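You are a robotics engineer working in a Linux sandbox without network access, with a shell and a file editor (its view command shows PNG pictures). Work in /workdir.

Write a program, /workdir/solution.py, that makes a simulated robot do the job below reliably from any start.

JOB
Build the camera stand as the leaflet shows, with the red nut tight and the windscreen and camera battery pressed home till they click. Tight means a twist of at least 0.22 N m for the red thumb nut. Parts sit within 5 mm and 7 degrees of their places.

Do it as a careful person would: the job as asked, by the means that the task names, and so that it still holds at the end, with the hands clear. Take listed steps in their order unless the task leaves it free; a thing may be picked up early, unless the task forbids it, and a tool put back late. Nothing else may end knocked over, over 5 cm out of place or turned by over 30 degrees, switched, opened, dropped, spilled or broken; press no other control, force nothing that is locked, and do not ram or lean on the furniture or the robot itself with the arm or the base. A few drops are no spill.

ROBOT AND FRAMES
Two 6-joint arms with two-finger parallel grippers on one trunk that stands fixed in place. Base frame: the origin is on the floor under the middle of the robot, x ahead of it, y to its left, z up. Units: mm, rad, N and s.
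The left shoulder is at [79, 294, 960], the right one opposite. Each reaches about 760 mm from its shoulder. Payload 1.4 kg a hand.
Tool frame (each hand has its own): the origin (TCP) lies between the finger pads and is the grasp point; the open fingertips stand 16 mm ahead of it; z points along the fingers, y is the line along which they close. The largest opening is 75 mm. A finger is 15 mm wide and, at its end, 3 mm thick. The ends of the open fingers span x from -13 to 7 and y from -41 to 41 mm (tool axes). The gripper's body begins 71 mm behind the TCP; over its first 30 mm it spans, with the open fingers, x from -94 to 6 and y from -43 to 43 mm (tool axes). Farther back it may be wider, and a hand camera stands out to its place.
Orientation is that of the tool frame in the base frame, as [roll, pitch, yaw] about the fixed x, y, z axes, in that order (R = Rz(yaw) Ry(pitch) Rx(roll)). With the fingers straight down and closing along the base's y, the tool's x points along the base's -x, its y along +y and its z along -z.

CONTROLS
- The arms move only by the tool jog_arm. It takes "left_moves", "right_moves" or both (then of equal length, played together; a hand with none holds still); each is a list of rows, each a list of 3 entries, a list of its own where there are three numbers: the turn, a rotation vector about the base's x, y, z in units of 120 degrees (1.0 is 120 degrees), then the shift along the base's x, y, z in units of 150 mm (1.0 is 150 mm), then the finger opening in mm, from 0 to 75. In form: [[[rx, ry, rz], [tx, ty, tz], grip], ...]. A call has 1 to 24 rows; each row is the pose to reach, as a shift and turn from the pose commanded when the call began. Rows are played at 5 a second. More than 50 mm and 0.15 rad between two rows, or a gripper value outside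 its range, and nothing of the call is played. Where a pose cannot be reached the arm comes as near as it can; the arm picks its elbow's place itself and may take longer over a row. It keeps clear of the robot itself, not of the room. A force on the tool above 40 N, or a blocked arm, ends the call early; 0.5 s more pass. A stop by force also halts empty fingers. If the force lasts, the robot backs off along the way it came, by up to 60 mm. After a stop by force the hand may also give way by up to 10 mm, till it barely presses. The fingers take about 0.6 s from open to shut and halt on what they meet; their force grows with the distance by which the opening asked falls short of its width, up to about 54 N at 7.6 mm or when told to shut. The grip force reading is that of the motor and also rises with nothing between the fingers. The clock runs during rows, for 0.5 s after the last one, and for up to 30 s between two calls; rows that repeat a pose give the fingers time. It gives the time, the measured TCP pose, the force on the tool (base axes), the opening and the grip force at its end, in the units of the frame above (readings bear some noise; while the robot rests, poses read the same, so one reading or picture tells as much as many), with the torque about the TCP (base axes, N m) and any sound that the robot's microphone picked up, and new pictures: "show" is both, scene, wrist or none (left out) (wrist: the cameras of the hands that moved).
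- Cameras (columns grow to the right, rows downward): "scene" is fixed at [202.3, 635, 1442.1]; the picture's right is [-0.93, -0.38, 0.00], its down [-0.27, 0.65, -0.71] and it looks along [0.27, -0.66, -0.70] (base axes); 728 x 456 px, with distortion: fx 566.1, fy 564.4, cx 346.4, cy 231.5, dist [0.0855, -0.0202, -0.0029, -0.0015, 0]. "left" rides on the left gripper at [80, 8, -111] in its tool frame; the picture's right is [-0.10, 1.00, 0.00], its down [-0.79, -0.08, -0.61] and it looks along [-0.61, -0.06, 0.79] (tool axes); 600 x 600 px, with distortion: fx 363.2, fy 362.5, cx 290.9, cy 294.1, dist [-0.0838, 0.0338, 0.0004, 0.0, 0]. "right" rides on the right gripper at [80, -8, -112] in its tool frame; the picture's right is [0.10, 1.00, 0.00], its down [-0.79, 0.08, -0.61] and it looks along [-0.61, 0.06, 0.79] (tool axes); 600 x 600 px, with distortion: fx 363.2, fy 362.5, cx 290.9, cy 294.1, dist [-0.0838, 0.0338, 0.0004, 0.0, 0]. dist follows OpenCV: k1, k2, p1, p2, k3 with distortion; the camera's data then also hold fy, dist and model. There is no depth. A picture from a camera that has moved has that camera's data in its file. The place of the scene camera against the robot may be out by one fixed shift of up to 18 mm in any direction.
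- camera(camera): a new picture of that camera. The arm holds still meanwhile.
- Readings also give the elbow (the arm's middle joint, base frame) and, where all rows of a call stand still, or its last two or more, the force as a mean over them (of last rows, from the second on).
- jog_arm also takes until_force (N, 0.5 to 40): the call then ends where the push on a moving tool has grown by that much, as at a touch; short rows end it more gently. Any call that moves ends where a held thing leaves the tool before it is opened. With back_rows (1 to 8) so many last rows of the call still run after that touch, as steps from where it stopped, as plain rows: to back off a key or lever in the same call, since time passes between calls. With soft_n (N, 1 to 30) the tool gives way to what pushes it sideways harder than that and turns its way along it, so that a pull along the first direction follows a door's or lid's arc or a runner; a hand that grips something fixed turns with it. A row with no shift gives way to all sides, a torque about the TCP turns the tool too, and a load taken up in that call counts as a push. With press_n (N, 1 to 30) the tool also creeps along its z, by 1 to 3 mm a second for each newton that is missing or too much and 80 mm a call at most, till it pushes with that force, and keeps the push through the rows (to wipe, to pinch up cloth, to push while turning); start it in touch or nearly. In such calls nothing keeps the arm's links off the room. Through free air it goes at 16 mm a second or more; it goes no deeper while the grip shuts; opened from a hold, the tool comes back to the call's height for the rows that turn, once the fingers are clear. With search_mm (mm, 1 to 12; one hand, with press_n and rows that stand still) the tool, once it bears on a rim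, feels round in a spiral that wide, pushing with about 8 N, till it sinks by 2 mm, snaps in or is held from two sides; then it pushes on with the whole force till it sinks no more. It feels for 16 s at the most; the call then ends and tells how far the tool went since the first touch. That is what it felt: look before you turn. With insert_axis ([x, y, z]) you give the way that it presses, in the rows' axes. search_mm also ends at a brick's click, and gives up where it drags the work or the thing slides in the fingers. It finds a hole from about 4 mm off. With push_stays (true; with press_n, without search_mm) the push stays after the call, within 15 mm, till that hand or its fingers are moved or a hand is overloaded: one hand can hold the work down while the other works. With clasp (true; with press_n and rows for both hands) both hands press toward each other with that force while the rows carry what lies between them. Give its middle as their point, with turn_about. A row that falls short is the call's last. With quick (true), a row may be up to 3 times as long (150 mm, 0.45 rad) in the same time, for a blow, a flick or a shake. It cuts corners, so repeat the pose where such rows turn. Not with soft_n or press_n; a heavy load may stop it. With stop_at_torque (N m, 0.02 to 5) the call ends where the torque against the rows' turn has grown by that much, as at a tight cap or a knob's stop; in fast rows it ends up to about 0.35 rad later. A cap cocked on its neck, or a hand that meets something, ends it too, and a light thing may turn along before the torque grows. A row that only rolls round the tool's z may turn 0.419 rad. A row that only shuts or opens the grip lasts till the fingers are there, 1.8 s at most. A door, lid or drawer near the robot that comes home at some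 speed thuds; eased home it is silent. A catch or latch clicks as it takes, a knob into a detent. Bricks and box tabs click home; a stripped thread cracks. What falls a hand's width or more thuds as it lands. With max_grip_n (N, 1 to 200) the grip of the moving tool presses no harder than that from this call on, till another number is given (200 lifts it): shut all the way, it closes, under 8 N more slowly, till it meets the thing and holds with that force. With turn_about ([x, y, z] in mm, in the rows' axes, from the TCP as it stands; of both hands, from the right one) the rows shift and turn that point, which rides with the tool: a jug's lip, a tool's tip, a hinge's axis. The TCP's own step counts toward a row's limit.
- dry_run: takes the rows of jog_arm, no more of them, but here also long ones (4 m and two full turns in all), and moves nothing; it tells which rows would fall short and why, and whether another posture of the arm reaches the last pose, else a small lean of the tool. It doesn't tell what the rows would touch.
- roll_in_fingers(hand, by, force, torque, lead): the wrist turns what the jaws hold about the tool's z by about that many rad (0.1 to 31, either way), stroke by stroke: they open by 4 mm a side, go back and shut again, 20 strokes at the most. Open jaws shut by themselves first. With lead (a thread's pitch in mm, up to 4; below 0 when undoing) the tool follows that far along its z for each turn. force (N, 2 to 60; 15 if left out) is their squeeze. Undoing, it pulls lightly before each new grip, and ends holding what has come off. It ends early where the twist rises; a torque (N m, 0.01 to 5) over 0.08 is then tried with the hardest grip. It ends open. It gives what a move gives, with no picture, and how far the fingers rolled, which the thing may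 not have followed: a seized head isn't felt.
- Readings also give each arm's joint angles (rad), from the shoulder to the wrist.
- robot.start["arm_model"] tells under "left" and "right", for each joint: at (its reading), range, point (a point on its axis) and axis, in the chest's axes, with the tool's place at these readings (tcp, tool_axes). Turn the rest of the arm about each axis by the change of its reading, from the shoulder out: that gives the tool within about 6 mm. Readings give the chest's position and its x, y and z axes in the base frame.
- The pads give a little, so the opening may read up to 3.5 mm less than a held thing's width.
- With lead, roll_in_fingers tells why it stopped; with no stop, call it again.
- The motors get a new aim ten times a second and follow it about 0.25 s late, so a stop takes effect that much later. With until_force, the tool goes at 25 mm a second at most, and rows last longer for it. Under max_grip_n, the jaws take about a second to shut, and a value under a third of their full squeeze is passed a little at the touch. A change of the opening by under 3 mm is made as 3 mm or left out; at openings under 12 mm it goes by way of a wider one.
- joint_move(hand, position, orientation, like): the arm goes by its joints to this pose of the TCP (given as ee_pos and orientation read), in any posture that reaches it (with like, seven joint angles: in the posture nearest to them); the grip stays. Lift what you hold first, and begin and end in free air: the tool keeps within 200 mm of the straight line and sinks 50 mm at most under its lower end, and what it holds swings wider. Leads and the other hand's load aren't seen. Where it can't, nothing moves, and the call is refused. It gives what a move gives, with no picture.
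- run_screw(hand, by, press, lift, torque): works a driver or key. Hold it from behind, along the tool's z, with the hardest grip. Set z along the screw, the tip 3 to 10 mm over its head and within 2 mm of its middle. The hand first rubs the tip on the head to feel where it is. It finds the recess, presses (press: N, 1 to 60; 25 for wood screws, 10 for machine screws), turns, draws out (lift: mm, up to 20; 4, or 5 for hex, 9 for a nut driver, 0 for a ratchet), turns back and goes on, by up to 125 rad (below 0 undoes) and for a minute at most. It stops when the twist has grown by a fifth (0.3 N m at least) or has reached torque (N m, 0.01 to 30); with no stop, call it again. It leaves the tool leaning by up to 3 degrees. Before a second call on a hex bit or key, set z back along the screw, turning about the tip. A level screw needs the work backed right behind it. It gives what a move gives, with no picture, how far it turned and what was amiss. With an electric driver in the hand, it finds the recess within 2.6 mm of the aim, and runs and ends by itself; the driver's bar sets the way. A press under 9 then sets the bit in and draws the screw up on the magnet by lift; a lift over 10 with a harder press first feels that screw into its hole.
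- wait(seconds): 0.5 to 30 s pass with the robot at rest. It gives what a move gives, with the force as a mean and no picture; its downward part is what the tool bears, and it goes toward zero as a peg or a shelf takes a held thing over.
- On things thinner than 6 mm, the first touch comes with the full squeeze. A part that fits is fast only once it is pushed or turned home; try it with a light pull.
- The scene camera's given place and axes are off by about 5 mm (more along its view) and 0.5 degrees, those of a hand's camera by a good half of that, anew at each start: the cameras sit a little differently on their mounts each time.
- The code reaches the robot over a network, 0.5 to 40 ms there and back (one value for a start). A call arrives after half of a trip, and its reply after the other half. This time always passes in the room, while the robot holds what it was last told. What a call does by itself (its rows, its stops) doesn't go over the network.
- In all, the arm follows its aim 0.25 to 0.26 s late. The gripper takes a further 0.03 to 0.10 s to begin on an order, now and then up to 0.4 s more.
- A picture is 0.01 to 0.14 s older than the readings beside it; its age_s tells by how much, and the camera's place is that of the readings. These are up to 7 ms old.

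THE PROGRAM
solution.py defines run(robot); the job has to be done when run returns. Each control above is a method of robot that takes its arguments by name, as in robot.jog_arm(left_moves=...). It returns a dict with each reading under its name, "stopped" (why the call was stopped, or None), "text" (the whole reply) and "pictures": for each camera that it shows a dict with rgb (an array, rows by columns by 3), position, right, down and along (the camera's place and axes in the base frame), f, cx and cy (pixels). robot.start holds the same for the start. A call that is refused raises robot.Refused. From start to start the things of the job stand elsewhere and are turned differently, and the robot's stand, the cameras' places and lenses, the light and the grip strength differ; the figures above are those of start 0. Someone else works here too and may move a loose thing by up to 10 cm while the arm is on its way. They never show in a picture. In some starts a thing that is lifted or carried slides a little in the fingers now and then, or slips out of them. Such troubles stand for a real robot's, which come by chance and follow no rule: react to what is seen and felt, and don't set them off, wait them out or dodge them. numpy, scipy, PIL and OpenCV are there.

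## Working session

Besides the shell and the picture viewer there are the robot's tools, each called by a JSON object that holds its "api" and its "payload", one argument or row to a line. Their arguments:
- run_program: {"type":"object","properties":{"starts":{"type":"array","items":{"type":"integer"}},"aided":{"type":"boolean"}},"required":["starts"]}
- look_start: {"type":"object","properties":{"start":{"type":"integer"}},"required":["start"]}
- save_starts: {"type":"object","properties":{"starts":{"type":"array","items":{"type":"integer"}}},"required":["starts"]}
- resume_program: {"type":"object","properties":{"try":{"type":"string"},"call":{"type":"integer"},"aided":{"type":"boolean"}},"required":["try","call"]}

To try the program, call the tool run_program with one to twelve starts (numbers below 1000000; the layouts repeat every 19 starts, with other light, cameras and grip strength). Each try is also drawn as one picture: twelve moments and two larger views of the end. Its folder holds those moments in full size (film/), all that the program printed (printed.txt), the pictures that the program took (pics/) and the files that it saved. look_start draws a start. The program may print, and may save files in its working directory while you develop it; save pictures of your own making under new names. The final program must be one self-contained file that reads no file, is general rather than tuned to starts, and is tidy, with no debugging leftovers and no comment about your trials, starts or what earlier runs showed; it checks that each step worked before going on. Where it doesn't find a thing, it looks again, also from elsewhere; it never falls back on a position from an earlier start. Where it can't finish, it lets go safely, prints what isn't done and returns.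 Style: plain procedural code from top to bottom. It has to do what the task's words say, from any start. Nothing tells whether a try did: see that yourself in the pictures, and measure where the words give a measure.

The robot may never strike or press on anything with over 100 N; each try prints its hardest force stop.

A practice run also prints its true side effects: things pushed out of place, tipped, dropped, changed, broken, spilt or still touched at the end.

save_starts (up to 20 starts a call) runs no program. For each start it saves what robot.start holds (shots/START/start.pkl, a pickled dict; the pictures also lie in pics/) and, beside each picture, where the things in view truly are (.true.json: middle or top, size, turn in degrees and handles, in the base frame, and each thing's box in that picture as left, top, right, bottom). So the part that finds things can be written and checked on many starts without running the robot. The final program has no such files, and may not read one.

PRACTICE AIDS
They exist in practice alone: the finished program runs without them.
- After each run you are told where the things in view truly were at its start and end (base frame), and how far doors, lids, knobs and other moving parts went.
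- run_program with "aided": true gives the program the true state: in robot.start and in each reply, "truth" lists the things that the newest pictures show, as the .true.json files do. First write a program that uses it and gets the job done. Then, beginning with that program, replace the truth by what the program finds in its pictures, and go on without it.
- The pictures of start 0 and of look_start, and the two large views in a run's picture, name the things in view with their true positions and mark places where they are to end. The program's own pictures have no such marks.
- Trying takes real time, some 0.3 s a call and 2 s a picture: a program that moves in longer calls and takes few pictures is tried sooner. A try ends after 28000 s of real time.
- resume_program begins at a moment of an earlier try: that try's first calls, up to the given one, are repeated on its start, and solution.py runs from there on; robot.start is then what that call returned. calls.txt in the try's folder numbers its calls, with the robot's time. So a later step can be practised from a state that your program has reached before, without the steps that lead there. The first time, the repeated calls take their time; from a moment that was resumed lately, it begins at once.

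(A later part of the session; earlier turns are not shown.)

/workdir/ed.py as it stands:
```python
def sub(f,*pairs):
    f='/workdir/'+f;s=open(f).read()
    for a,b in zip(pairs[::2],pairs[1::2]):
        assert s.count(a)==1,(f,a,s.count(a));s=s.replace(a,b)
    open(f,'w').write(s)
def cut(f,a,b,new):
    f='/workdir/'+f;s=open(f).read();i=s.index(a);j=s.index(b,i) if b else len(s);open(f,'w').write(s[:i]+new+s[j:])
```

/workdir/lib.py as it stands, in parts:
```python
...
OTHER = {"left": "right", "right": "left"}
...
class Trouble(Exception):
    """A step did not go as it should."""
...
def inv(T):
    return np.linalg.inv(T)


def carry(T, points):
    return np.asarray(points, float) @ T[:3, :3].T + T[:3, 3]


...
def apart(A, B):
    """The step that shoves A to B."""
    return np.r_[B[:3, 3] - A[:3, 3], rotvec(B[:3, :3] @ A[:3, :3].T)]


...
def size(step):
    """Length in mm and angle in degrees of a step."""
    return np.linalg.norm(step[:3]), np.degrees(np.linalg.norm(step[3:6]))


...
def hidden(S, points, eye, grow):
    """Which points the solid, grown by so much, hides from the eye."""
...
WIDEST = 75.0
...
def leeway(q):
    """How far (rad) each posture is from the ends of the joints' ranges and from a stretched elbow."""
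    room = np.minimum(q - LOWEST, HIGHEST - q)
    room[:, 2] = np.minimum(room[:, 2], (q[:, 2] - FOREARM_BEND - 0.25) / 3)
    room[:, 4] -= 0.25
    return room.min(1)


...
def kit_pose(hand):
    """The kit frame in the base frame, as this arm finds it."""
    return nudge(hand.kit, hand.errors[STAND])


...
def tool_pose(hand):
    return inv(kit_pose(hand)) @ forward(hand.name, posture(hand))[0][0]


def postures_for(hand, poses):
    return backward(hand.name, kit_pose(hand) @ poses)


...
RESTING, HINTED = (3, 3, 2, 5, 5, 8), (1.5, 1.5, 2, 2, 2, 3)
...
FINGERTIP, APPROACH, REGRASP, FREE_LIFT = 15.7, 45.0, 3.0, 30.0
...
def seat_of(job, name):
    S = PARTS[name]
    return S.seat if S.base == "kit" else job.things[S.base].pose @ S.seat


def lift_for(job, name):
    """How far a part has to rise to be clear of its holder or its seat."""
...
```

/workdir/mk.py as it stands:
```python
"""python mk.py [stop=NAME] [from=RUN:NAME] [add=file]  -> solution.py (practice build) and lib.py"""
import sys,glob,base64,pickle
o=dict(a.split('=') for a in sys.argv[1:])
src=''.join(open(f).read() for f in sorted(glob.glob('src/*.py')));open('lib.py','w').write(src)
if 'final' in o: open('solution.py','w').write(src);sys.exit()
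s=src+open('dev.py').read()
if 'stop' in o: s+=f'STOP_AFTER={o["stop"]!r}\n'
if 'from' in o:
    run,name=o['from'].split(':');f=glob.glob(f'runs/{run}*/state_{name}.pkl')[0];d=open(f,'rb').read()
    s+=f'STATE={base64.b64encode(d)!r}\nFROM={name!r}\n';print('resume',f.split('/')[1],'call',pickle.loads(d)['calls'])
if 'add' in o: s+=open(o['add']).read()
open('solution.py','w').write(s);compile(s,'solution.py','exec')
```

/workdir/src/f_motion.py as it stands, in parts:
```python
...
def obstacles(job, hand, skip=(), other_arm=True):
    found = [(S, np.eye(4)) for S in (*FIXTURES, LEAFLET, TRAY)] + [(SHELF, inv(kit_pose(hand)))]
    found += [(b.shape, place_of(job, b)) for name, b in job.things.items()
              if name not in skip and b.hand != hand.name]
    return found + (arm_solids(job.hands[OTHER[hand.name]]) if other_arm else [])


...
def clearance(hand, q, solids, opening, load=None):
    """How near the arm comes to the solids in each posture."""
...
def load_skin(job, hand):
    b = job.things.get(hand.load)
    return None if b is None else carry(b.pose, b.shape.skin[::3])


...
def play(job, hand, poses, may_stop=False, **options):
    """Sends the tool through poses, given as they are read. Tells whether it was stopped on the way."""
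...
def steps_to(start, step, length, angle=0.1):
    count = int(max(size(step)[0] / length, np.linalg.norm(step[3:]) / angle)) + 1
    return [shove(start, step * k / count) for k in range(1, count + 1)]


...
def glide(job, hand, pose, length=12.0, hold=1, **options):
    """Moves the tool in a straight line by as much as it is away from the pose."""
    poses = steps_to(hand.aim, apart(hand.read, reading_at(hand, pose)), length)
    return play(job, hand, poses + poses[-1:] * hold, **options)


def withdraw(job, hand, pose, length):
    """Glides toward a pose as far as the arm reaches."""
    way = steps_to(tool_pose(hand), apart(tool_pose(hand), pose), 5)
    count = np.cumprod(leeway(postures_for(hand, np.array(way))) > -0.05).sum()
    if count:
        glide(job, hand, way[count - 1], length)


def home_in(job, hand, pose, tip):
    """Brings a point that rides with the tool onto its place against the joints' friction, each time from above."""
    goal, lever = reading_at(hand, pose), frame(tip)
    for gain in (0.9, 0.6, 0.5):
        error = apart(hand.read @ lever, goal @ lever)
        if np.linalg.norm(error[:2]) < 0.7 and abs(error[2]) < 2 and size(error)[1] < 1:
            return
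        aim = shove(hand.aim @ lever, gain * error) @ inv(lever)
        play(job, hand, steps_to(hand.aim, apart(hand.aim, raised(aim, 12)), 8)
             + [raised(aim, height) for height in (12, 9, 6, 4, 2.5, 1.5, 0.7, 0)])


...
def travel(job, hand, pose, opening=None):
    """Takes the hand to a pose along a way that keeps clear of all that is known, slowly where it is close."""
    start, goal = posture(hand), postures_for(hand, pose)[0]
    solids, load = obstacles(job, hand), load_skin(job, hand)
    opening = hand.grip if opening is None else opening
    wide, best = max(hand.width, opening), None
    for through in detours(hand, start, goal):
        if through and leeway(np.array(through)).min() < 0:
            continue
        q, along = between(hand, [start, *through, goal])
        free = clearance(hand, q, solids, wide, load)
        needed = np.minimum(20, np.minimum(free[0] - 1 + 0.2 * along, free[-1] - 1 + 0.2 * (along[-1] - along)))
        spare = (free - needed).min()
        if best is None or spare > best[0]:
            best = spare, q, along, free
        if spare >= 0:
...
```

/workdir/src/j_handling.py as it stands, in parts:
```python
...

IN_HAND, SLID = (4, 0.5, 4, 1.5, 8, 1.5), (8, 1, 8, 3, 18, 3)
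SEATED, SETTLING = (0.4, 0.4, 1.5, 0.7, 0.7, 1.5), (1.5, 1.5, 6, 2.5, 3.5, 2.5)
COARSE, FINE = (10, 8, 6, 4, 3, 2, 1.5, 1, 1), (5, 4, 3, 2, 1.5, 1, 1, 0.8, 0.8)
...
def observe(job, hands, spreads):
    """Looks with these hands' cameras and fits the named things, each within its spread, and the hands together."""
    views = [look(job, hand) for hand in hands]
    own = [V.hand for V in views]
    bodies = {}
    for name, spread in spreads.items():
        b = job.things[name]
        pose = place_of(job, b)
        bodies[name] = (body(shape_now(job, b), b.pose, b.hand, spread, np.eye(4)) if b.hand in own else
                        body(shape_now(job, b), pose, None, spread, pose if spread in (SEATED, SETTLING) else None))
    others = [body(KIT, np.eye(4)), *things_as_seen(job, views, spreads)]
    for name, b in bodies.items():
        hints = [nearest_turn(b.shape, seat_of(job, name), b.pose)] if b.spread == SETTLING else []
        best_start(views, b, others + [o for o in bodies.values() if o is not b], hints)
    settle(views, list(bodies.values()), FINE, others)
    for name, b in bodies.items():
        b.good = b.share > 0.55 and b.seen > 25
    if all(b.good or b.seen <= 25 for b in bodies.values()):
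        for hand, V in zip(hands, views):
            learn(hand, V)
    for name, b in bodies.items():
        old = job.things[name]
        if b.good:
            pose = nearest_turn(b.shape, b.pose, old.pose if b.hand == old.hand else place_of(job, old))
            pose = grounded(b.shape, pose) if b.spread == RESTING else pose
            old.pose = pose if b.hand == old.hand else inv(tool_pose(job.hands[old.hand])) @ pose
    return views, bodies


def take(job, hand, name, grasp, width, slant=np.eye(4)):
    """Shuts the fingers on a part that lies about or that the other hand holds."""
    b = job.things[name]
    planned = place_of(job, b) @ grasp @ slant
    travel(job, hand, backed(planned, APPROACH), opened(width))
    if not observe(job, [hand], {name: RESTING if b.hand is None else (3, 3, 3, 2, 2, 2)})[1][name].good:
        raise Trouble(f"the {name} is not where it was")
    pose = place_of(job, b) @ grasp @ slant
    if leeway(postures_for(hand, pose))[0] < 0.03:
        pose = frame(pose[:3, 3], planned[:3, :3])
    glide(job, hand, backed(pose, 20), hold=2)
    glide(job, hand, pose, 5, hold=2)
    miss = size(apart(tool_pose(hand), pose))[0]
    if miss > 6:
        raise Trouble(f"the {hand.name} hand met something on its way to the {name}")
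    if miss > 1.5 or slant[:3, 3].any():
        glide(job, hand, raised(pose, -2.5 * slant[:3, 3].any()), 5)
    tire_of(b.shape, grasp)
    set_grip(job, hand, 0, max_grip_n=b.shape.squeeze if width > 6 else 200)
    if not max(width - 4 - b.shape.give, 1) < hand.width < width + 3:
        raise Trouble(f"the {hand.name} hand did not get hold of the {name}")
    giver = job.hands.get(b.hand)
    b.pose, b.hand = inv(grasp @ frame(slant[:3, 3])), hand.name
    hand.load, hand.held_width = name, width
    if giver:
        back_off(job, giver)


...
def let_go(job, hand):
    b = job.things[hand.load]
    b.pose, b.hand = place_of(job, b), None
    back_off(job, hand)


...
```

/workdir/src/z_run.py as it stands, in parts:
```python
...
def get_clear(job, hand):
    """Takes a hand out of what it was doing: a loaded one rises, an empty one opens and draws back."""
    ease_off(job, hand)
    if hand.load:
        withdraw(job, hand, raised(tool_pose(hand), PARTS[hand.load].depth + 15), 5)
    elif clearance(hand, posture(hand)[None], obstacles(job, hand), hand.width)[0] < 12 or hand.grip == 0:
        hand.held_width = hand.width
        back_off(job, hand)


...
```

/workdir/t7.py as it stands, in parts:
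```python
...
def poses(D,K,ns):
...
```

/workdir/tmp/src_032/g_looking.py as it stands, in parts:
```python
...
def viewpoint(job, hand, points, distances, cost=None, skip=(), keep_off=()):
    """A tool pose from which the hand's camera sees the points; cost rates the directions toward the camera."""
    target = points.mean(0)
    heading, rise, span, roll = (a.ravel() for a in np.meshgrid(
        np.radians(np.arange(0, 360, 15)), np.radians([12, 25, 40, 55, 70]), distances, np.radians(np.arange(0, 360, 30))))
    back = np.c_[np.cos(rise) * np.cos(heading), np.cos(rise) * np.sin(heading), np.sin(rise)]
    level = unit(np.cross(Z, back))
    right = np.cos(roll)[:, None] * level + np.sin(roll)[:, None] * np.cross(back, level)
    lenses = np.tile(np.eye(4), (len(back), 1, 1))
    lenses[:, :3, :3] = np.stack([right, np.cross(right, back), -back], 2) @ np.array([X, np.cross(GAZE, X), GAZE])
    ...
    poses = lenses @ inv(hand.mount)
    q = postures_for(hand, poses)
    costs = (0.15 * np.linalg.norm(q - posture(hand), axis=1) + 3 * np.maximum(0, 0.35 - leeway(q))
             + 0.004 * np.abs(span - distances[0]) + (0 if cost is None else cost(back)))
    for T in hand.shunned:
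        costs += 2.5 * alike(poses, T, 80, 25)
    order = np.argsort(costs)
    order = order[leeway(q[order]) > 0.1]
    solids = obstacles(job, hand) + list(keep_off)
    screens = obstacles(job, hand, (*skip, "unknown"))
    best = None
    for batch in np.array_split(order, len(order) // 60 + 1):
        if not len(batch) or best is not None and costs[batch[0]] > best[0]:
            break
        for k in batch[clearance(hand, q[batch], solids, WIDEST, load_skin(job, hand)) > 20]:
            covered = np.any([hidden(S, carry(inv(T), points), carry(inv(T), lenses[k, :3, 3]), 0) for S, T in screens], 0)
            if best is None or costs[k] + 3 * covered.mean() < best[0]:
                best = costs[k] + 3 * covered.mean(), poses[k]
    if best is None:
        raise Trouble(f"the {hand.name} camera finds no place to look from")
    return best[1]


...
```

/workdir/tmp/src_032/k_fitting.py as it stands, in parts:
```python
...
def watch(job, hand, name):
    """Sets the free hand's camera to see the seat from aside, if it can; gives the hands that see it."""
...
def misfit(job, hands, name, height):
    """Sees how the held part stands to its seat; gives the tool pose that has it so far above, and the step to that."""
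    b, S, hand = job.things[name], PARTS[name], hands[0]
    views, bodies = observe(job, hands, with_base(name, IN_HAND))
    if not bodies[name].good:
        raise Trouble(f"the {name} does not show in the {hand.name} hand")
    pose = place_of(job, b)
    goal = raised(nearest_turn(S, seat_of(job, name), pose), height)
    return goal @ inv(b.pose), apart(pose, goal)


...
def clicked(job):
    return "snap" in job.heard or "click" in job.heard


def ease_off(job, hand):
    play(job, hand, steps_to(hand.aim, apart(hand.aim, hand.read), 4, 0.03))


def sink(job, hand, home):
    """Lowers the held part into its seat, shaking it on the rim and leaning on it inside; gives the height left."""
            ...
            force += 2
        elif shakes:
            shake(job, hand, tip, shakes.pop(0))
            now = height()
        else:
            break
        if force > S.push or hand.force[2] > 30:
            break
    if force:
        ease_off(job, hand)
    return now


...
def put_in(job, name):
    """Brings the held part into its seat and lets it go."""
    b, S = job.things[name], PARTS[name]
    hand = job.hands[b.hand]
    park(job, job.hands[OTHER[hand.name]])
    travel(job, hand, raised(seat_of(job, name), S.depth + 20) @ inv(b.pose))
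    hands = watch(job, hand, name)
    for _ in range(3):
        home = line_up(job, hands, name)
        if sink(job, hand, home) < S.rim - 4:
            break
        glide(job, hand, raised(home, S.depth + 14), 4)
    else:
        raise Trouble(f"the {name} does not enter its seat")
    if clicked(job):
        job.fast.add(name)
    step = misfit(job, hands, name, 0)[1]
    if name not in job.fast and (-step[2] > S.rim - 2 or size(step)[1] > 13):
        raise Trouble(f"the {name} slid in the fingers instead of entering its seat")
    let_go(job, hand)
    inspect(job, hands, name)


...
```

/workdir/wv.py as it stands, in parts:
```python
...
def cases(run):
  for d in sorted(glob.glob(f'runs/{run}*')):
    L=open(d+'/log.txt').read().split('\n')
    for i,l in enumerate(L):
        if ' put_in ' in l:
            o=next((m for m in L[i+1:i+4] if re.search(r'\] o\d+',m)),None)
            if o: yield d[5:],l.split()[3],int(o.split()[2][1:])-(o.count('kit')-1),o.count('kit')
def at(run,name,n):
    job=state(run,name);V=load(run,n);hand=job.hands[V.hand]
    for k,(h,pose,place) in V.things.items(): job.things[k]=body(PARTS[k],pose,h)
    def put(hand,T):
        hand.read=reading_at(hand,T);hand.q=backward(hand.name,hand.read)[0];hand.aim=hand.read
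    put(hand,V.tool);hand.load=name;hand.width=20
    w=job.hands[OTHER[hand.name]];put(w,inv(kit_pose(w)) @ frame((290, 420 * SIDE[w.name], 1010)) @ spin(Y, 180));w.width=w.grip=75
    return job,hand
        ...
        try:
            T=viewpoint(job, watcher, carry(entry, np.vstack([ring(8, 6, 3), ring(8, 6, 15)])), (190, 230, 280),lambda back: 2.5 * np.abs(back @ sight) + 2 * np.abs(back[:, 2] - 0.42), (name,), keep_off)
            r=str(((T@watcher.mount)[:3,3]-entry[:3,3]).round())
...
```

```bash
cd /workdir; cat > tmp/e.py <<'E'
import sys;sys.path.insert(0,'.')
from ed import *
cut('src/f_motion.py','def withdraw(','def home_in(','''def withdraw(job, hand, pose, length):
    """Glides to a pose or, at the end of its reach, as far toward it as the arm goes."""
    if leeway(postures_for(hand, pose))[0] > -0.05:
        glide(job, hand, pose, length)
    else:
        shift = kit_pose(hand)[:3, :3] @ apart(tool_pose(hand), pose)[:3]
        play(job, hand, steps_to(hand.aim, np.r_[shift, 0, 0, 0], length))


''')
sub('src/f_motion.py','if through and leeway(np.array(through)).min() < 0:','if through and leeway(np.array(through)).min() < min(0, leeway(start[None])[0] - 0.01):')
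sub('src/g_looking.py','''    """A tool pose from which the hand's camera sees the points; cost rates the directions toward the camera."""''',
'''    """A tool pose from which the hand's camera sees the points.

    The cost rates the directions toward the camera; the arm keeps off the given solids as well as it can.
    """''',
'''    solids = obstacles(job, hand) + list(keep_off)
    screens = obstacles(job, hand, (*skip, "unknown"))
    best = None
''','''    solids, screens = obstacles(job, hand), obstacles(job, hand, (*skip, "unknown"))
    best = np.inf, None
''')
cut('src/g_looking.py','        if not len(batch) or best is not None','    return best[1]','''        if not len(batch) or costs[batch[0]] > best[0]:
            break
        spare = clearance(hand, q[batch], keep_off, WIDEST)
        fits = (spare > -2) & (clearance(hand, q[batch], solids, WIDEST, load_skin(job, hand)) > 20)
        for k, crowding in zip(batch[fits], np.maximum(0, 20 - spare[fits])):
            covered = np.any([hidden(S, carry(inv(T), points), carry(inv(T), lenses[k, :3, 3]), 0) for S, T in screens], 0)
            best = min(best, (costs[k] + 3 * covered.mean() + 0.12 * crowding, poses[k]), key=lambda choice: choice[0])
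    if best[1] is None:
        raise Trouble(f"the {hand.name} camera finds no place to look from")
''')
sub('src/k_fitting.py','(190, 230, 280),','(190, 230, 280, 340),',
'''    if not bodies[name].good:
        raise Trouble(f"the {name} does not show in the {hand.name} hand")
    pose = place_of''','''    if not bodies[name].good and not bodies[name].hidden:
        raise Trouble(f"the {name} does not show in the {hand.name} hand")
    pose = place_of''',
'''    if force:
        ease_off(job, hand)
    return now''','''    if S.clicks and clicked(job):
        job.fast.add(hand.load)
    if force:
        ease_off(job, hand)
    return now''',
'''        if sink(job, hand, home) < S.rim - 4:''','''        if sink(job, hand, home) < S.rim - 4 or name in job.fast:''',
'''    if clicked(job):
        job.fast.add(name)
    step = misfit(job, hands, name, 0)[1]
    if name not in job.fast and (-step[2] > S.rim - 2 or size(step)[1] > 13):
        raise Trouble(f"the {name} slid in the fingers instead of entering its seat")
''','''    if name not in job.fast:
        step = misfit(job, hands, name, 0)[1]
        if -step[2] > S.rim - 2 or size(step)[1] > 13:
            raise Trouble(f"the {name} slid in the fingers instead of entering its seat")
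''')
sub('src/j_handling.py','''        b.good = b.share > 0.55 and b.seen > 25
    if all(b.good or b.seen <= 25 for b in bodies.values()):''','''        b.hidden = b.seen <= 25
        b.good = b.share > 0.55 and not b.hidden
    if all(b.good or b.hidden for b in bodies.values()):''',
'IN_HAND, SLID = (4, 0.5, 4, 1.5, 8, 1.5), (8, 1, 8, 3, 18, 3)','IN_HAND, SLID, OFFERED = (4, 0.5, 4, 1.5, 8, 1.5), (8, 1, 8, 3, 18, 3), (3, 3, 3, 2, 2, 2)',
'SEATED, SETTLING = (0.4, 0.4, 1.5, 0.7, 0.7, 1.5), (1.5, 1.5, 6, 2.5, 3.5, 2.5)','SEATED, SETTLING, STANDING = (0.4, 0.4, 1.5, 0.7, 0.7, 1.5), (1.5, 1.5, 6, 2.5, 3.5, 2.5), (0.4, 0.4, 1, 1, 1, 3)',
'''    if not observe(job, [hand], {name: RESTING if b.hand is None else (3, 3, 3, 2, 2, 2)})[1][name].good:''',
'''    spread = OFFERED if b.hand else RESTING if lift_for(job, name) == FREE_LIFT else STANDING
    if not observe(job, [hand], {name: spread})[1][name].good:''')
sub('src/z_run.py','''    if hand.load:
        withdraw(''','''    if hand.load in job.fast:
        let_go(job, hand)
    elif hand.load:
        withdraw(''')
E
python tmp/e.py; python mk.py; cat > tmp/q.py <<'E'
import sys;sys.path.insert(0,'.')
from wv import *
lib.play=lambda *a,**k:None
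_v=lib.viewpoint;got=[]
def vp(*a):
    T=_v(*a);got.append((T,a[-1]));return T
lib.viewpoint=vp
for run,name,n,k in cases('033'):
    if k==2 and not run.endswith('46'): continue
    job,hand=at(run,name,n);t=time.time();r=lib.watch(job,hand,name);w=job.hands[OTHER[hand.name]]
    print(run,name,len(r),((got[-1][0]@w.mount)[:3,3]-seat_of(job,name)[:3,3]).round(),clearance(w,postures_for(w,got[-1][0]),got[-1][1],75),'%.1fs'%(time.time()-t))
E
python tmp/q.py
```

```text
033_start39 windscreen 2 [ -0. 308. 176.] [30.] 0.2s
033_start39 arm 2 [  -0. -274.   95.] [19.09] 0.2s
033_start41 windscreen 2 [ -0. 333. 103.] [30.] 4.2s
033_start45 battery 2 [-80. 298. 172.] [30.] 0.5s
033_start46 lamp 2 [  -0. -308.  179.] [30.] 0.1s
033_start46 diffuser 2 [  -0. -274.  104.] [30.] 0.2s
033_start46 microphone 2 [-80. 298. 179.] [30.] 0.3s
033_start46 windscreen 2 [-80. 298. 176.] [30.] 0.3s
033_start46 post 2 [  66. -245.  164.] [20.29] 0.2s
033_start46 arm 2 [-80. 298. 181.] [30.] 0.2s
033_start46 nut 2 [ -80. -298.  166.] [30.] 0.3s
033_start46 camera 2 [  -0. -274.   89.] [30.] 0.3s
033_start46 battery 2 [-166.  288.   99.] [30.] 2.2s
033_start48 microphone 2 [-80. 298. 179.] [30.] 0.3s
```

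```bash
cd /workdir; sed -i 's/0.12 \* crowding/0.05 * crowding/' src/g_looking.py; python mk.py; python tmp/q.py | cut -d' ' -f2- | tr '\n' ';'; python mk.py from=033_start46:battery
```

```text
windscreen 2 [ -0. 308. 176.] [30.] 0.3s;arm 2 [  -0. -274.   95.] [19.09] 0.3s;windscreen 2 [ -0. 333. 103.] [30.] 5.9s;battery 2 [ -0. 254. 146.] [11.7] 0.4s;lamp 2 [  -0. -308.  179.] [30.] 0.2s;diffuser 2 [  -0. -274.  104.] [30.] 0.2s;microphone 2 [-80. 298. 179.] [30.] 0.3s;windscreen 2 [-80. 298. 176.] [30.] 0.2s;post 2 [  66. -245.  164.] [20.29] 0.5s;arm 2 [-80. 298. 181.] [30.] 0.3s;nut 2 [ -80. -298.  166.] [30.] 0.3s;camera 2 [  -0. -274.   89.] [30.] 0.2s;battery 2 [-71. 265.  86.] [8.43] 0.8s;microphone 2 [-80. 298. 179.] [30.] 0.1s;resume 033_start46 call 363
```

{"api": "resume_program", "payload": {
  "try": "033_start46",
  "call": 363
}}

```text
start 46: the program ran to its end; ended at 942 s after 37 calls; force stops 0; side effects: none; picture: runs/034_start46/film.png
truly, at the start (base frame, mm): silver post middle [603.0, 325.0, 839.0], turned -90.0 degrees; blue camera arm middle [598.0, 416.0, 755.0], turned 115.0 degrees; black camera middle [459.0, -27.0, 774.0], turned -115.0 degrees; small lamp middle [694.0, 71.0, 773.0], turned -180.0 degrees; white diffuser middle [528.0, -105.0, 770.0], turned -90.0 degrees; silver microphone middle [618.0, -120.0, 789.0], turned -90.0 degrees; red thumb nut middle [370.0, -3.0, 756.0], turned 158.0 degrees; yellow camera battery middle [379.0, -154.0, 751.0], turned 95.0 degrees; orange windscreen middle [350.0, 61.0, 759.0], turned -171.0 degrees; stand plate middle [498.0, 150.0, 767.0], turned -90.0 degrees; grey kit board middle [508.0, 150.0, 755.0], turned -90.0 degrees
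truly, at the end (base frame, mm): silver post middle [559.0, 150.0, 847.0], turned -90.0 degrees; blue camera arm middle [513.0, 149.0, 923.0], turned -90.0 degrees; black camera middle [477.0, 149.0, 933.0], turned -90.0 degrees; small lamp middle [560.0, 226.0, 805.0], turned -91.0 degrees; white diffuser middle [553.0, 226.0, 845.0], turned -91.0 degrees; silver microphone middle [560.0, 74.0, 797.0], turned -88.0 degrees; red thumb nut middle [557.0, 150.0, 939.0], turned 123.0 degrees; yellow camera battery middle [477.0, 149.0, 959.0], turned 91.0 degrees; orange windscreen middle [560.0, 74.0, 836.0], turned 118.0 degrees; stand plate middle [498.0, 150.0, 767.0], turned -90.0 degrees; grey kit board middle [508.0, 150.0, 755.0], turned -90.0 degrees
The camera stand is built.
```

```bash
cd /workdir; python mk.py
```

```text
(no output)
```

{"api": "run_program", "payload": {
  "starts": [50,51,52,53,54,55,56,57,58,59,60,61]
}}

```text
start 50: the program ran to its end; ended at 1003 s after 393 calls; force stops 0; side effects: none; picture: runs/035_start50/film.png
truly, at the start (base frame, mm): silver post middle [503.0, 225.0, 839.0], turned -90.0 degrees; blue camera arm middle [398.0, 335.0, 755.0], turned 9.0 degrees; black camera middle [246.0, -10.0, 774.0], turned -141.0 degrees; small lamp middle [508.0, -55.0, 776.0], turned -30.0 degrees; white diffuser middle [428.0, -205.0, 770.0], turned -90.0 degrees; silver microphone middle [518.0, -220.0, 789.0], turned -90.0 degrees; red thumb nut middle [279.0, 202.0, 756.0], turned 75.0 degrees; yellow camera battery middle [263.0, -133.0, 751.0], turned -70.0 degrees; orange windscreen middle [226.0, -71.0, 757.0], turned -137.0 degrees; stand plate middle [398.0, 50.0, 767.0], turned -90.0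 degrees; grey kit board middle [408.0, 50.0, 755.0], turned -90.0 degrees; stand leaflet middle [698.0, 11.0, 873.0], turned -88.0 degrees
truly, at the end (base frame, mm): silver post middle [459.0, 50.0, 847.0], turned -90.0 degrees; blue camera arm middle [413.0, 50.0, 923.0], turned -90.0 degrees; black camera middle [377.0, 51.0, 933.0], turned -91.0 degrees; small lamp middle [460.0, 126.0, 805.0], turned -90.0 degrees; white diffuser middle [453.0, 126.0, 845.0], turned -90.0 degrees; silver microphone middle [460.0, -26.0, 797.0], turned -90.0 degrees; yellow camera battery middle [377.0, 51.0, 960.0], turned -91.0 degrees; orange windscreen middle [460.0, -26.0, 836.0], turned 150.0 degrees
The camera stand is built.

start 51: the program ran to its end; ended at 1192 s after 534 calls; force stops 0; side effects: none; picture: runs/035_start51/film.png
truly, at the start (base frame, mm): silver post middle [603.0, 125.0, 839.0], turned -90.0 degrees; blue camera arm middle [464.0, 147.0, 755.0], turned -103.0 degrees; black camera middle [354.0, -7.0, 774.0], turned -121.0 degrees; small lamp middle [567.0, -206.0, 756.0], turned -175.0 degrees; white diffuser middle [528.0, -305.0, 770.0], turned -90.0 degrees; silver microphone middle [618.0, -320.0, 789.0], turned -90.0 degrees; red thumb nut middle [330.0, -142.0, 754.0], turned 84.0 degrees; yellow camera battery middle [448.0, -375.0, 748.0], turned 73.0 degrees; orange windscreen middle [468.0, -191.0, 759.0], turned -13.0 degrees; stand plate middle [498.0, -50.0, 767.0], turned -90.0 degrees; grey kit board middle [508.0, -50.0, 755.0], turned -90.0 degrees
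truly, at the end (base frame, mm): silver post middle [559.0, -49.0, 847.0], turned -90.0 degrees; blue camera arm middle [512.0, -49.0, 923.0], turned -90.0 degrees; black camera middle [477.0, -48.0, 933.0], turned -90.0 degrees; small lamp middle [559.0, 26.0, 805.0], turned -90.0 degrees; white diffuser middle [553.0, 27.0, 845.0], turned -90.0 degrees; silver microphone middle [560.0, -126.0, 797.0], turned -95.0 degrees; red thumb nut middle [557.0, -49.0, 939.0], turned -22.0 degrees; yellow camera battery middle [477.0, -48.0, 960.0], turned 88.0 degrees; orange windscreen middle [560.0, -126.0, 836.0], turned -178.0 degrees
[194] the windscreen does not enter its seat
[257] the windscreen does not enter its seat
The camera stand is built.

start 52: the program ran to its end; ended at 935 s after 404 calls; force stops 0; side effects: none; picture: runs/035_start52/film.png
truly, at the start (base frame, mm): silver post middle [603.0, 275.0, 839.0], turned -90.0 degrees; blue camera arm middle [523.0, 285.0, 755.0], turned -179.0 degrees; black camera middle [364.0, 96.0, 774.0], turned -60.0 degrees; small lamp middle [564.0, -78.0, 757.0], turned -155.0 degrees; white diffuser middle [528.0, -155.0, 770.0], turned -90.0 degrees; silver microphone middle [618.0, -170.0, 789.0], turned -90.0 degrees; red thumb nut middle [345.0, 242.0, 756.0], turned 16.0 degrees; yellow camera battery middle [419.0, -192.0, 751.0], turned 81.0 degrees; orange windscreen middle [368.0, 170.0, 759.0], turned 129.0 degrees; stand plate middle [498.0, 100.0, 767.0], turned -90.0 degrees; grey kit board middle [508.0, 100.0, 755.0], turned -90.0 degrees
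truly, at the end (base frame, mm): silver post middle [559.0, 100.0, 847.0], turned -90.0 degrees; blue camera arm middle [513.0, 101.0, 923.0], turned -91.0 degrees; black camera middle [477.0, 100.0, 933.0], turned -91.0 degrees; small lamp middle [560.0, 176.0, 805.0], turned -89.0 degrees; white diffuser middle [553.0, 176.0, 845.0], turned -89.0 degrees; silver microphone middle [560.0, 24.0, 797.0], turned -89.0 degrees; red thumb nut middle [558.0, 100.0, 939.0], turned 24.0 degrees; yellow camera battery middle [477.0, 100.0, 960.0], turned 89.0 degrees; orange windscreen middle [560.0, 24.0, 836.0], turned 39.0 degrees
[27] the lamp slipped out of the right hand
The camera stand is built.

start 53: the program ran to its end; ended at 927 s after 389 calls; force stops 0; side effects: none; picture: runs/035_start53/film.png
truly, at the start (base frame, mm): silver post middle [553.0, 225.0, 839.0], turned -90.0 degrees; blue camera arm middle [547.0, 338.0, 755.0], turned -91.0 degrees; black camera middle [358.0, -115.0, 776.0], turned -90.0 degrees; small lamp middle [589.0, -63.0, 757.0], turned -123.0 degrees; white diffuser middle [478.0, -205.0, 770.0], turned -90.0 degrees; silver microphone middle [568.0, -220.0, 789.0], turned -90.0 degrees; red thumb nut middle [453.0, 203.0, 756.0], turned 37.0 degrees; yellow camera battery middle [358.0, -306.0, 746.0], turned -145.0 degrees; orange windscreen middle [303.0, -38.0, 759.0], turned -49.0 degrees; stand plate middle [448.0, 50.0, 767.0], turned -90.0 degrees; grey kit board middle [458.0, 50.0, 755.0], turned -90.0 degrees
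truly, at the end (base frame, mm): silver post middle [509.0, 50.0, 847.0], turned -90.0 degrees; blue camera arm middle [463.0, 50.0, 923.0], turned -90.0 degrees; black camera middle [427.0, 50.0, 933.0], turned -90.0 degrees; small lamp middle [510.0, 126.0, 805.0], turned -91.0 degrees; silver microphone middle [510.0, -26.0, 797.0], turned -48.0 degrees; red thumb nut middle [507.0, 50.0, 939.0], turned 15.0 degrees; yellow camera battery middle [427.0, 50.0, 959.0], turned -91.0 degrees; orange windscreen middle [510.0, -26.0, 836.0], turned 75.0 degrees
The camera stand is built.

start 54: the program ran to its end; ended at 906 s after 383 calls; force stops 0; side effects: none; picture: runs/035_start54/film.png
truly, at the start (base frame, mm): silver post middle [553.0, 175.0, 839.0], turned -90.0 degrees; blue camera arm middle [547.0, 283.0, 755.0], turned 97.0 degrees; black camera middle [292.0, 21.0, 774.0], turned -178.0 degrees; small lamp middle [581.0, -177.0, 757.0], turned -176.0 degrees; white diffuser middle [478.0, -255.0, 770.0], turned -90.0 degrees; silver microphone middle [568.0, -270.0, 789.0], turned -90.0 degrees; red thumb nut middle [417.0, 138.0, 756.0], turned -88.0 degrees; yellow camera battery middle [426.0, -234.0, 751.0], turned -35.0 degrees; orange windscreen middle [401.0, -142.0, 759.0], turned -19.0 degrees; stand plate middle [448.0, 0.0, 767.0], turned -90.0 degrees; grey kit board middle [458.0, 0.0, 755.0], turned -90.0 degrees
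truly, at the end (base frame, mm): silver post middle [509.0, 0.0, 847.0], turned -90.0 degrees; blue camera arm middle [463.0, 1.0, 923.0], turned -91.0 degrees; black camera middle [427.0, 1.0, 933.0], turned -91.0 degrees; small lamp middle [509.0, 76.0, 805.0], turned -91.0 degrees; white diffuser middle [502.0, 76.0, 845.0], turned -91.0 degrees; silver microphone middle [510.0, -76.0, 797.0], turned -85.0 degrees; red thumb nut middle [507.0, 0.0, 939.0], turned -104.0 degrees; yellow camera battery middle [427.0, 1.0, 959.0], turned -91.0 degrees; orange windscreen middle [510.0, -76.0, 836.0], turned -178.0 degrees
The camera stand is built.

start 55: the program ran to its end; ended at 1150 s after 473 calls; force stops 0; side effects: none; picture: runs/035_start55/film.png
truly, at the start (base frame, mm): silver post middle [553.0, 125.0, 839.0], turned -90.0 degrees; blue camera arm middle [497.0, 185.0, 755.0], turned 0.0 degrees; black camera middle [289.0, 42.0, 774.0], turned 11.0 degrees; small lamp middle [578.0, -230.0, 757.0], turned 177.0 degrees; white diffuser middle [478.0, -305.0, 770.0], turned -90.0 degrees; silver microphone middle [568.0, -320.0, 789.0], turned -90.0 degrees; red thumb nut middle [302.0, 101.0, 756.0], turned -36.0 degrees; yellow camera battery middle [565.0, -387.0, 746.0], turned 90.0 degrees; orange windscreen middle [459.0, -222.0, 759.0], turned 148.0 degrees; stand plate middle [448.0, -50.0, 767.0], turned -90.0 degrees; grey kit board middle [458.0, -50.0, 755.0], turned -90.0 degrees
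truly, at the end (base frame, mm): silver post middle [509.0, -50.0, 847.0], turned -90.0 degrees; blue camera arm middle [463.0, -50.0, 923.0], turned -91.0 degrees; black camera middle [427.0, -50.0, 933.0], turned -91.0 degrees; small lamp middle [509.0, 26.0, 805.0], turned -90.0 degrees; white diffuser middle [503.0, 26.0, 845.0], turned -90.0 degrees; silver microphone middle [510.0, -126.0, 797.0], turned -90.0 degrees; red thumb nut middle [507.0, -50.0, 939.0], turned -3.0 degrees; yellow camera battery middle [427.0, -50.0, 959.0], turned -90.0 degrees; orange windscreen middle [510.0, -126.0, 836.0], turned 70.0 degrees
[228] the arm slipped out of the left hand
[260] the arm slipped out of the right hand
[424] the battery slipped out of the right hand
The camera stand is built.

start 56: the program ran to its end; ended at 1143 s after 452 calls; force stops 0; side effects: none; picture: runs/035_start56/film.png
truly, at the start (base frame, mm): silver post middle [603.0, 175.0, 839.0], turned -90.0 degrees; blue camera arm middle [504.0, 239.0, 755.0], turned 155.0 degrees; black camera middle [372.0, -71.0, 774.0], turned -18.0 degrees; small lamp middle [638.0, 65.0, 757.0], turned -23.0 degrees; white diffuser middle [528.0, -255.0, 770.0], turned -90.0 degrees; silver microphone middle [618.0, -270.0, 789.0], turned -90.0 degrees; red thumb nut middle [542.0, 138.0, 756.0], turned -102.0 degrees; yellow camera battery middle [478.0, -209.0, 751.0], turned 34.0 degrees; orange windscreen middle [361.0, -173.0, 759.0], turned 150.0 degrees
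truly, at the end (base frame, mm): silver post middle [559.0, 0.0, 847.0], turned -90.0 degrees; blue camera arm middle [513.0, -1.0, 923.0], turned -90.0 degrees; black camera middle [477.0, 0.0, 933.0], turned -90.0 degrees; small lamp middle [560.0, 76.0, 805.0], turned -91.0 degrees; white diffuser middle [553.0, 76.0, 845.0], turned -91.0 degrees; silver microphone middle [560.0, -76.0, 797.0], turned -74.0 degrees; red thumb nut middle [557.0, -1.0, 939.0], turned -93.0 degrees; yellow camera battery middle [477.0, -1.0, 959.0], turned -90.0 degrees; orange windscreen middle [560.0, -76.0, 836.0], turned 45.0 degrees
[229] the arm is not where it was
The camera stand is built.

start 57: the program ran to its end; ended at 1948 s after 824 calls; force stops 0; side effects: none; picture: runs/035_start57/film.png
truly, at the start (base frame, mm): silver post middle [603.0, 175.0, 839.0], turned -90.0 degrees; blue camera arm middle [506.0, 303.0, 755.0], turned -9.0 degrees; black camera middle [357.0, 54.0, 774.0], turned 93.0 degrees; small lamp middle [638.0, -52.0, 757.0], turned 3.0 degrees; white diffuser middle [528.0, -255.0, 770.0], turned -90.0 degrees; silver microphone middle [618.0, -270.0, 789.0], turned -90.0 degrees; red thumb nut middle [419.0, 189.0, 756.0], turned -26.0 degrees; yellow camera battery middle [570.0, -352.0, 746.0], turned -163.0 degrees; orange windscreen middle [337.0, -110.0, 760.0], turned -77.0 degrees; stand plate middle [498.0, 0.0, 767.0], turned -90.0 degrees; grey kit board middle [508.0, 0.0, 755.0], turned -90.0 degrees
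truly, at the end (base frame, mm): silver post middle [560.0, 0.0, 847.0], turned -90.0 degrees; blue camera arm middle [514.0, 0.0, 923.0], turned -90.0 degrees; black camera middle [479.0, 0.0, 933.0], turned 180.0 degrees; small lamp middle [560.0, 76.0, 805.0], turned -91.0 degrees; white diffuser middle [554.0, 77.0, 845.0], turned -90.0 degrees; silver microphone middle [561.0, -76.0, 797.0], turned -47.0 degrees; red thumb nut middle [558.0, 0.0, 939.0], turned -9.0 degrees; yellow camera battery middle [369.0, 1.0, 751.0], turned 151.0 degrees; orange windscreen middle [561.0, -76.0, 836.0], turned -176.0 degrees
[367] the camera is not where it was
[470] the right arm was stopped: stopped in row 7 (right hand): the arm was blocked; the commanded pose is now
[533] the right arm was stopped: stopped in row 6 (right hand): the arm was blocked; the commanded pose is now
[548] no free way for the left arm
[578] the battery slipped out of the left hand
[665] the battery does not enter its seat
[723] the battery does not enter its seat
[813] the battery does not enter its seat
[813] giving up on the battery
Not done: battery

start 58: the program ran to its end; ended at 962 s after 399 calls; force stops 0; side effects: none; picture: runs/035_start58/film.png
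truly, at the start (base frame, mm): silver post middle [553.0, 175.0, 839.0], turned -90.0 degrees; blue camera arm middle [508.0, 363.0, 753.0], turned -172.0 degrees; black camera middle [395.0, -182.0, 775.0], turned -6.0 degrees; small lamp middle [587.0, -120.0, 757.0], turned 35.0 degrees; white diffuser middle [478.0, -255.0, 770.0], turned -90.0 degrees; silver microphone middle [568.0, -270.0, 789.0], turned -90.0 degrees; red thumb nut middle [304.0, 15.0, 756.0], turned 109.0 degrees; yellow camera battery middle [455.0, -325.0, 748.0], turned -77.0 degrees; orange windscreen middle [314.0, -86.0, 759.0], turned -120.0 degrees; stand plate middle [448.0, 0.0, 767.0], turned -90.0 degrees; grey kit board middle [458.0, 0.0, 755.0], turned -90.0 degrees; stand leaflet middle [738.0, 0.0, 873.0], turned -90.0 degrees
truly, at the end (base frame, mm): silver post middle [509.0, 0.0, 847.0], turned -90.0 degrees; blue camera arm middle [463.0, 0.0, 923.0], turned -90.0 degrees; black camera middle [427.0, 0.0, 933.0], turned -90.0 degrees; small lamp middle [510.0, 76.0, 805.0], turned -92.0 degrees; white diffuser middle [503.0, 76.0, 845.0], turned -92.0 degrees; silver microphone middle [510.0, -76.0, 797.0], turned -90.0 degrees; red thumb nut middle [507.0, 0.0, 939.0], turned 134.0 degrees; yellow camera battery middle [427.0, 0.0, 959.0], turned -90.0 degrees; orange windscreen middle [510.0, -76.0, 836.0], turned 94.0 degrees
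The camera stand is built.

start 59: the program ran to its end; ended at 954 s after 396 calls; force stops 0; side effects: none; picture: runs/035_start59/film.png
truly, at the start (base frame, mm): silver post middle [603.0, 275.0, 839.0], turned -90.0 degrees; blue camera arm middle [578.0, 376.0, 755.0], turned -173.0 degrees; black camera middle [363.0, -56.0, 774.0], turned -101.0 degrees; small lamp middle [635.0, -12.0, 757.0], turned -26.0 degrees; white diffuser middle [528.0, -155.0, 770.0], turned -90.0 degrees; silver microphone middle [618.0, -170.0, 789.0], turned -90.0 degrees; red thumb nut middle [357.0, 239.0, 756.0], turned -43.0 degrees; yellow camera battery middle [498.0, -289.0, 746.0], turned 54.0 degrees; orange windscreen middle [364.0, 110.0, 759.0], turned 1.0 degrees; stand plate middle [498.0, 100.0, 767.0], turned -90.0 degrees; grey kit board middle [508.0, 100.0, 755.0], turned -90.0 degrees
truly, at the end (base frame, mm): silver post middle [559.0, 100.0, 847.0], turned -90.0 degrees; blue camera arm middle [513.0, 100.0, 923.0], turned -90.0 degrees; black camera middle [477.0, 100.0, 933.0], turned -89.0 degrees; small lamp middle [559.0, 176.0, 805.0], turned -90.0 degrees; white diffuser middle [553.0, 176.0, 845.0], turned -90.0 degrees; silver microphone middle [560.0, 24.0, 797.0], turned -55.0 degrees; red thumb nut middle [557.0, 100.0, 939.0], turned -9.0 degrees; yellow camera battery middle [477.0, 100.0, 959.0], turned -89.0 degrees; orange windscreen middle [560.0, 24.0, 836.0], turned 74.0 degrees
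The camera stand is built.

start 60: the program ran to its end; ended at 1045 s after 443 calls; force stops 0; side effects: none; picture: runs/035_start60/film.png
truly, at the start (base frame, mm): silver post middle [553.0, 275.0, 839.0], turned -90.0 degrees; blue camera arm middle [398.0, 380.0, 755.0], turned 92.0 degrees; black camera middle [392.0, -80.0, 775.0], turned 61.0 degrees; small lamp middle [569.0, 120.0, 757.0], turned 150.0 degrees; white diffuser middle [478.0, -155.0, 770.0], turned -90.0 degrees; silver microphone middle [568.0, -170.0, 789.0], turned -90.0 degrees; red thumb nut middle [427.0, 247.0, 756.0], turned 136.0 degrees; yellow camera battery middle [562.0, -276.0, 746.0], turned 118.0 degrees; orange windscreen middle [293.0, 59.0, 759.0], turned -147.0 degrees; stand plate middle [448.0, 100.0, 767.0], turned -90.0 degrees; grey kit board middle [458.0, 100.0, 755.0], turned -90.0 degrees; stand leaflet middle [751.0, 95.0, 873.0], turned -91.0 degrees
truly, at the end (base frame, mm): silver post middle [509.0, 100.0, 847.0], turned -90.0 degrees; blue camera arm middle [463.0, 100.0, 923.0], turned -90.0 degrees; black camera middle [427.0, 100.0, 933.0], turned -90.0 degrees; small lamp middle [509.0, 176.0, 805.0], turned -88.0 degrees; white diffuser middle [503.0, 175.0, 845.0], turned -88.0 degrees; silver microphone middle [510.0, 24.0, 797.0], turned -89.0 degrees; red thumb nut middle [507.0, 100.0, 939.0], turned 68.0 degrees; yellow camera battery middle [427.0, 100.0, 959.0], turned -90.0 degrees; orange windscreen middle [510.0, 24.0, 836.0], turned 107.0 degrees; stand plate middle [448.0, 100.0, 767.0], turned -90.0 degrees
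The camera stand is built.

start 61: the program ran to its end; ended at 920 s after 387 calls; force stops 0; side effects: none; picture: runs/035_start61/film.png
truly, at the start (base frame, mm): silver post middle [553.0, 225.0, 839.0], turned -90.0 degrees; blue camera arm middle [476.0, 265.0, 755.0], turned -12.0 degrees; black camera middle [305.0, 123.0, 774.0], turned 52.0 degrees; small lamp middle [570.0, -60.0, 757.0], turned 79.0 degrees; white diffuser middle [478.0, -205.0, 770.0], turned -90.0 degrees; silver microphone middle [568.0, -220.0, 789.0], turned -90.0 degrees; red thumb nut middle [298.0, 224.0, 756.0], turned -122.0 degrees; yellow camera battery middle [376.0, -258.0, 751.0], turned 32.0 degrees; orange windscreen middle [326.0, -70.0, 759.0], turned -60.0 degrees; stand plate middle [448.0, 50.0, 767.0], turned -90.0 degrees; grey kit board middle [458.0, 50.0, 755.0], turned -90.0 degrees
truly, at the end (base frame, mm): silver post middle [509.0, 50.0, 847.0], turned -90.0 degrees; blue camera arm middle [463.0, 50.0, 923.0], turned -89.0 degrees; black camera middle [427.0, 50.0, 933.0], turned -90.0 degrees; small lamp middle [509.0, 126.0, 805.0], turned -90.0 degrees; white diffuser middle [503.0, 126.0, 845.0], turned -91.0 degrees; silver microphone middle [510.0, -26.0, 797.0], turned -87.0 degrees; red thumb nut middle [507.0, 51.0, 939.0], turned -148.0 degrees; yellow camera battery middle [427.0, 50.0, 960.0], turned 89.0 degrees; orange windscreen middle [510.0, -26.0, 836.0], turned 45.0 degrees
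The camera stand is built.
```

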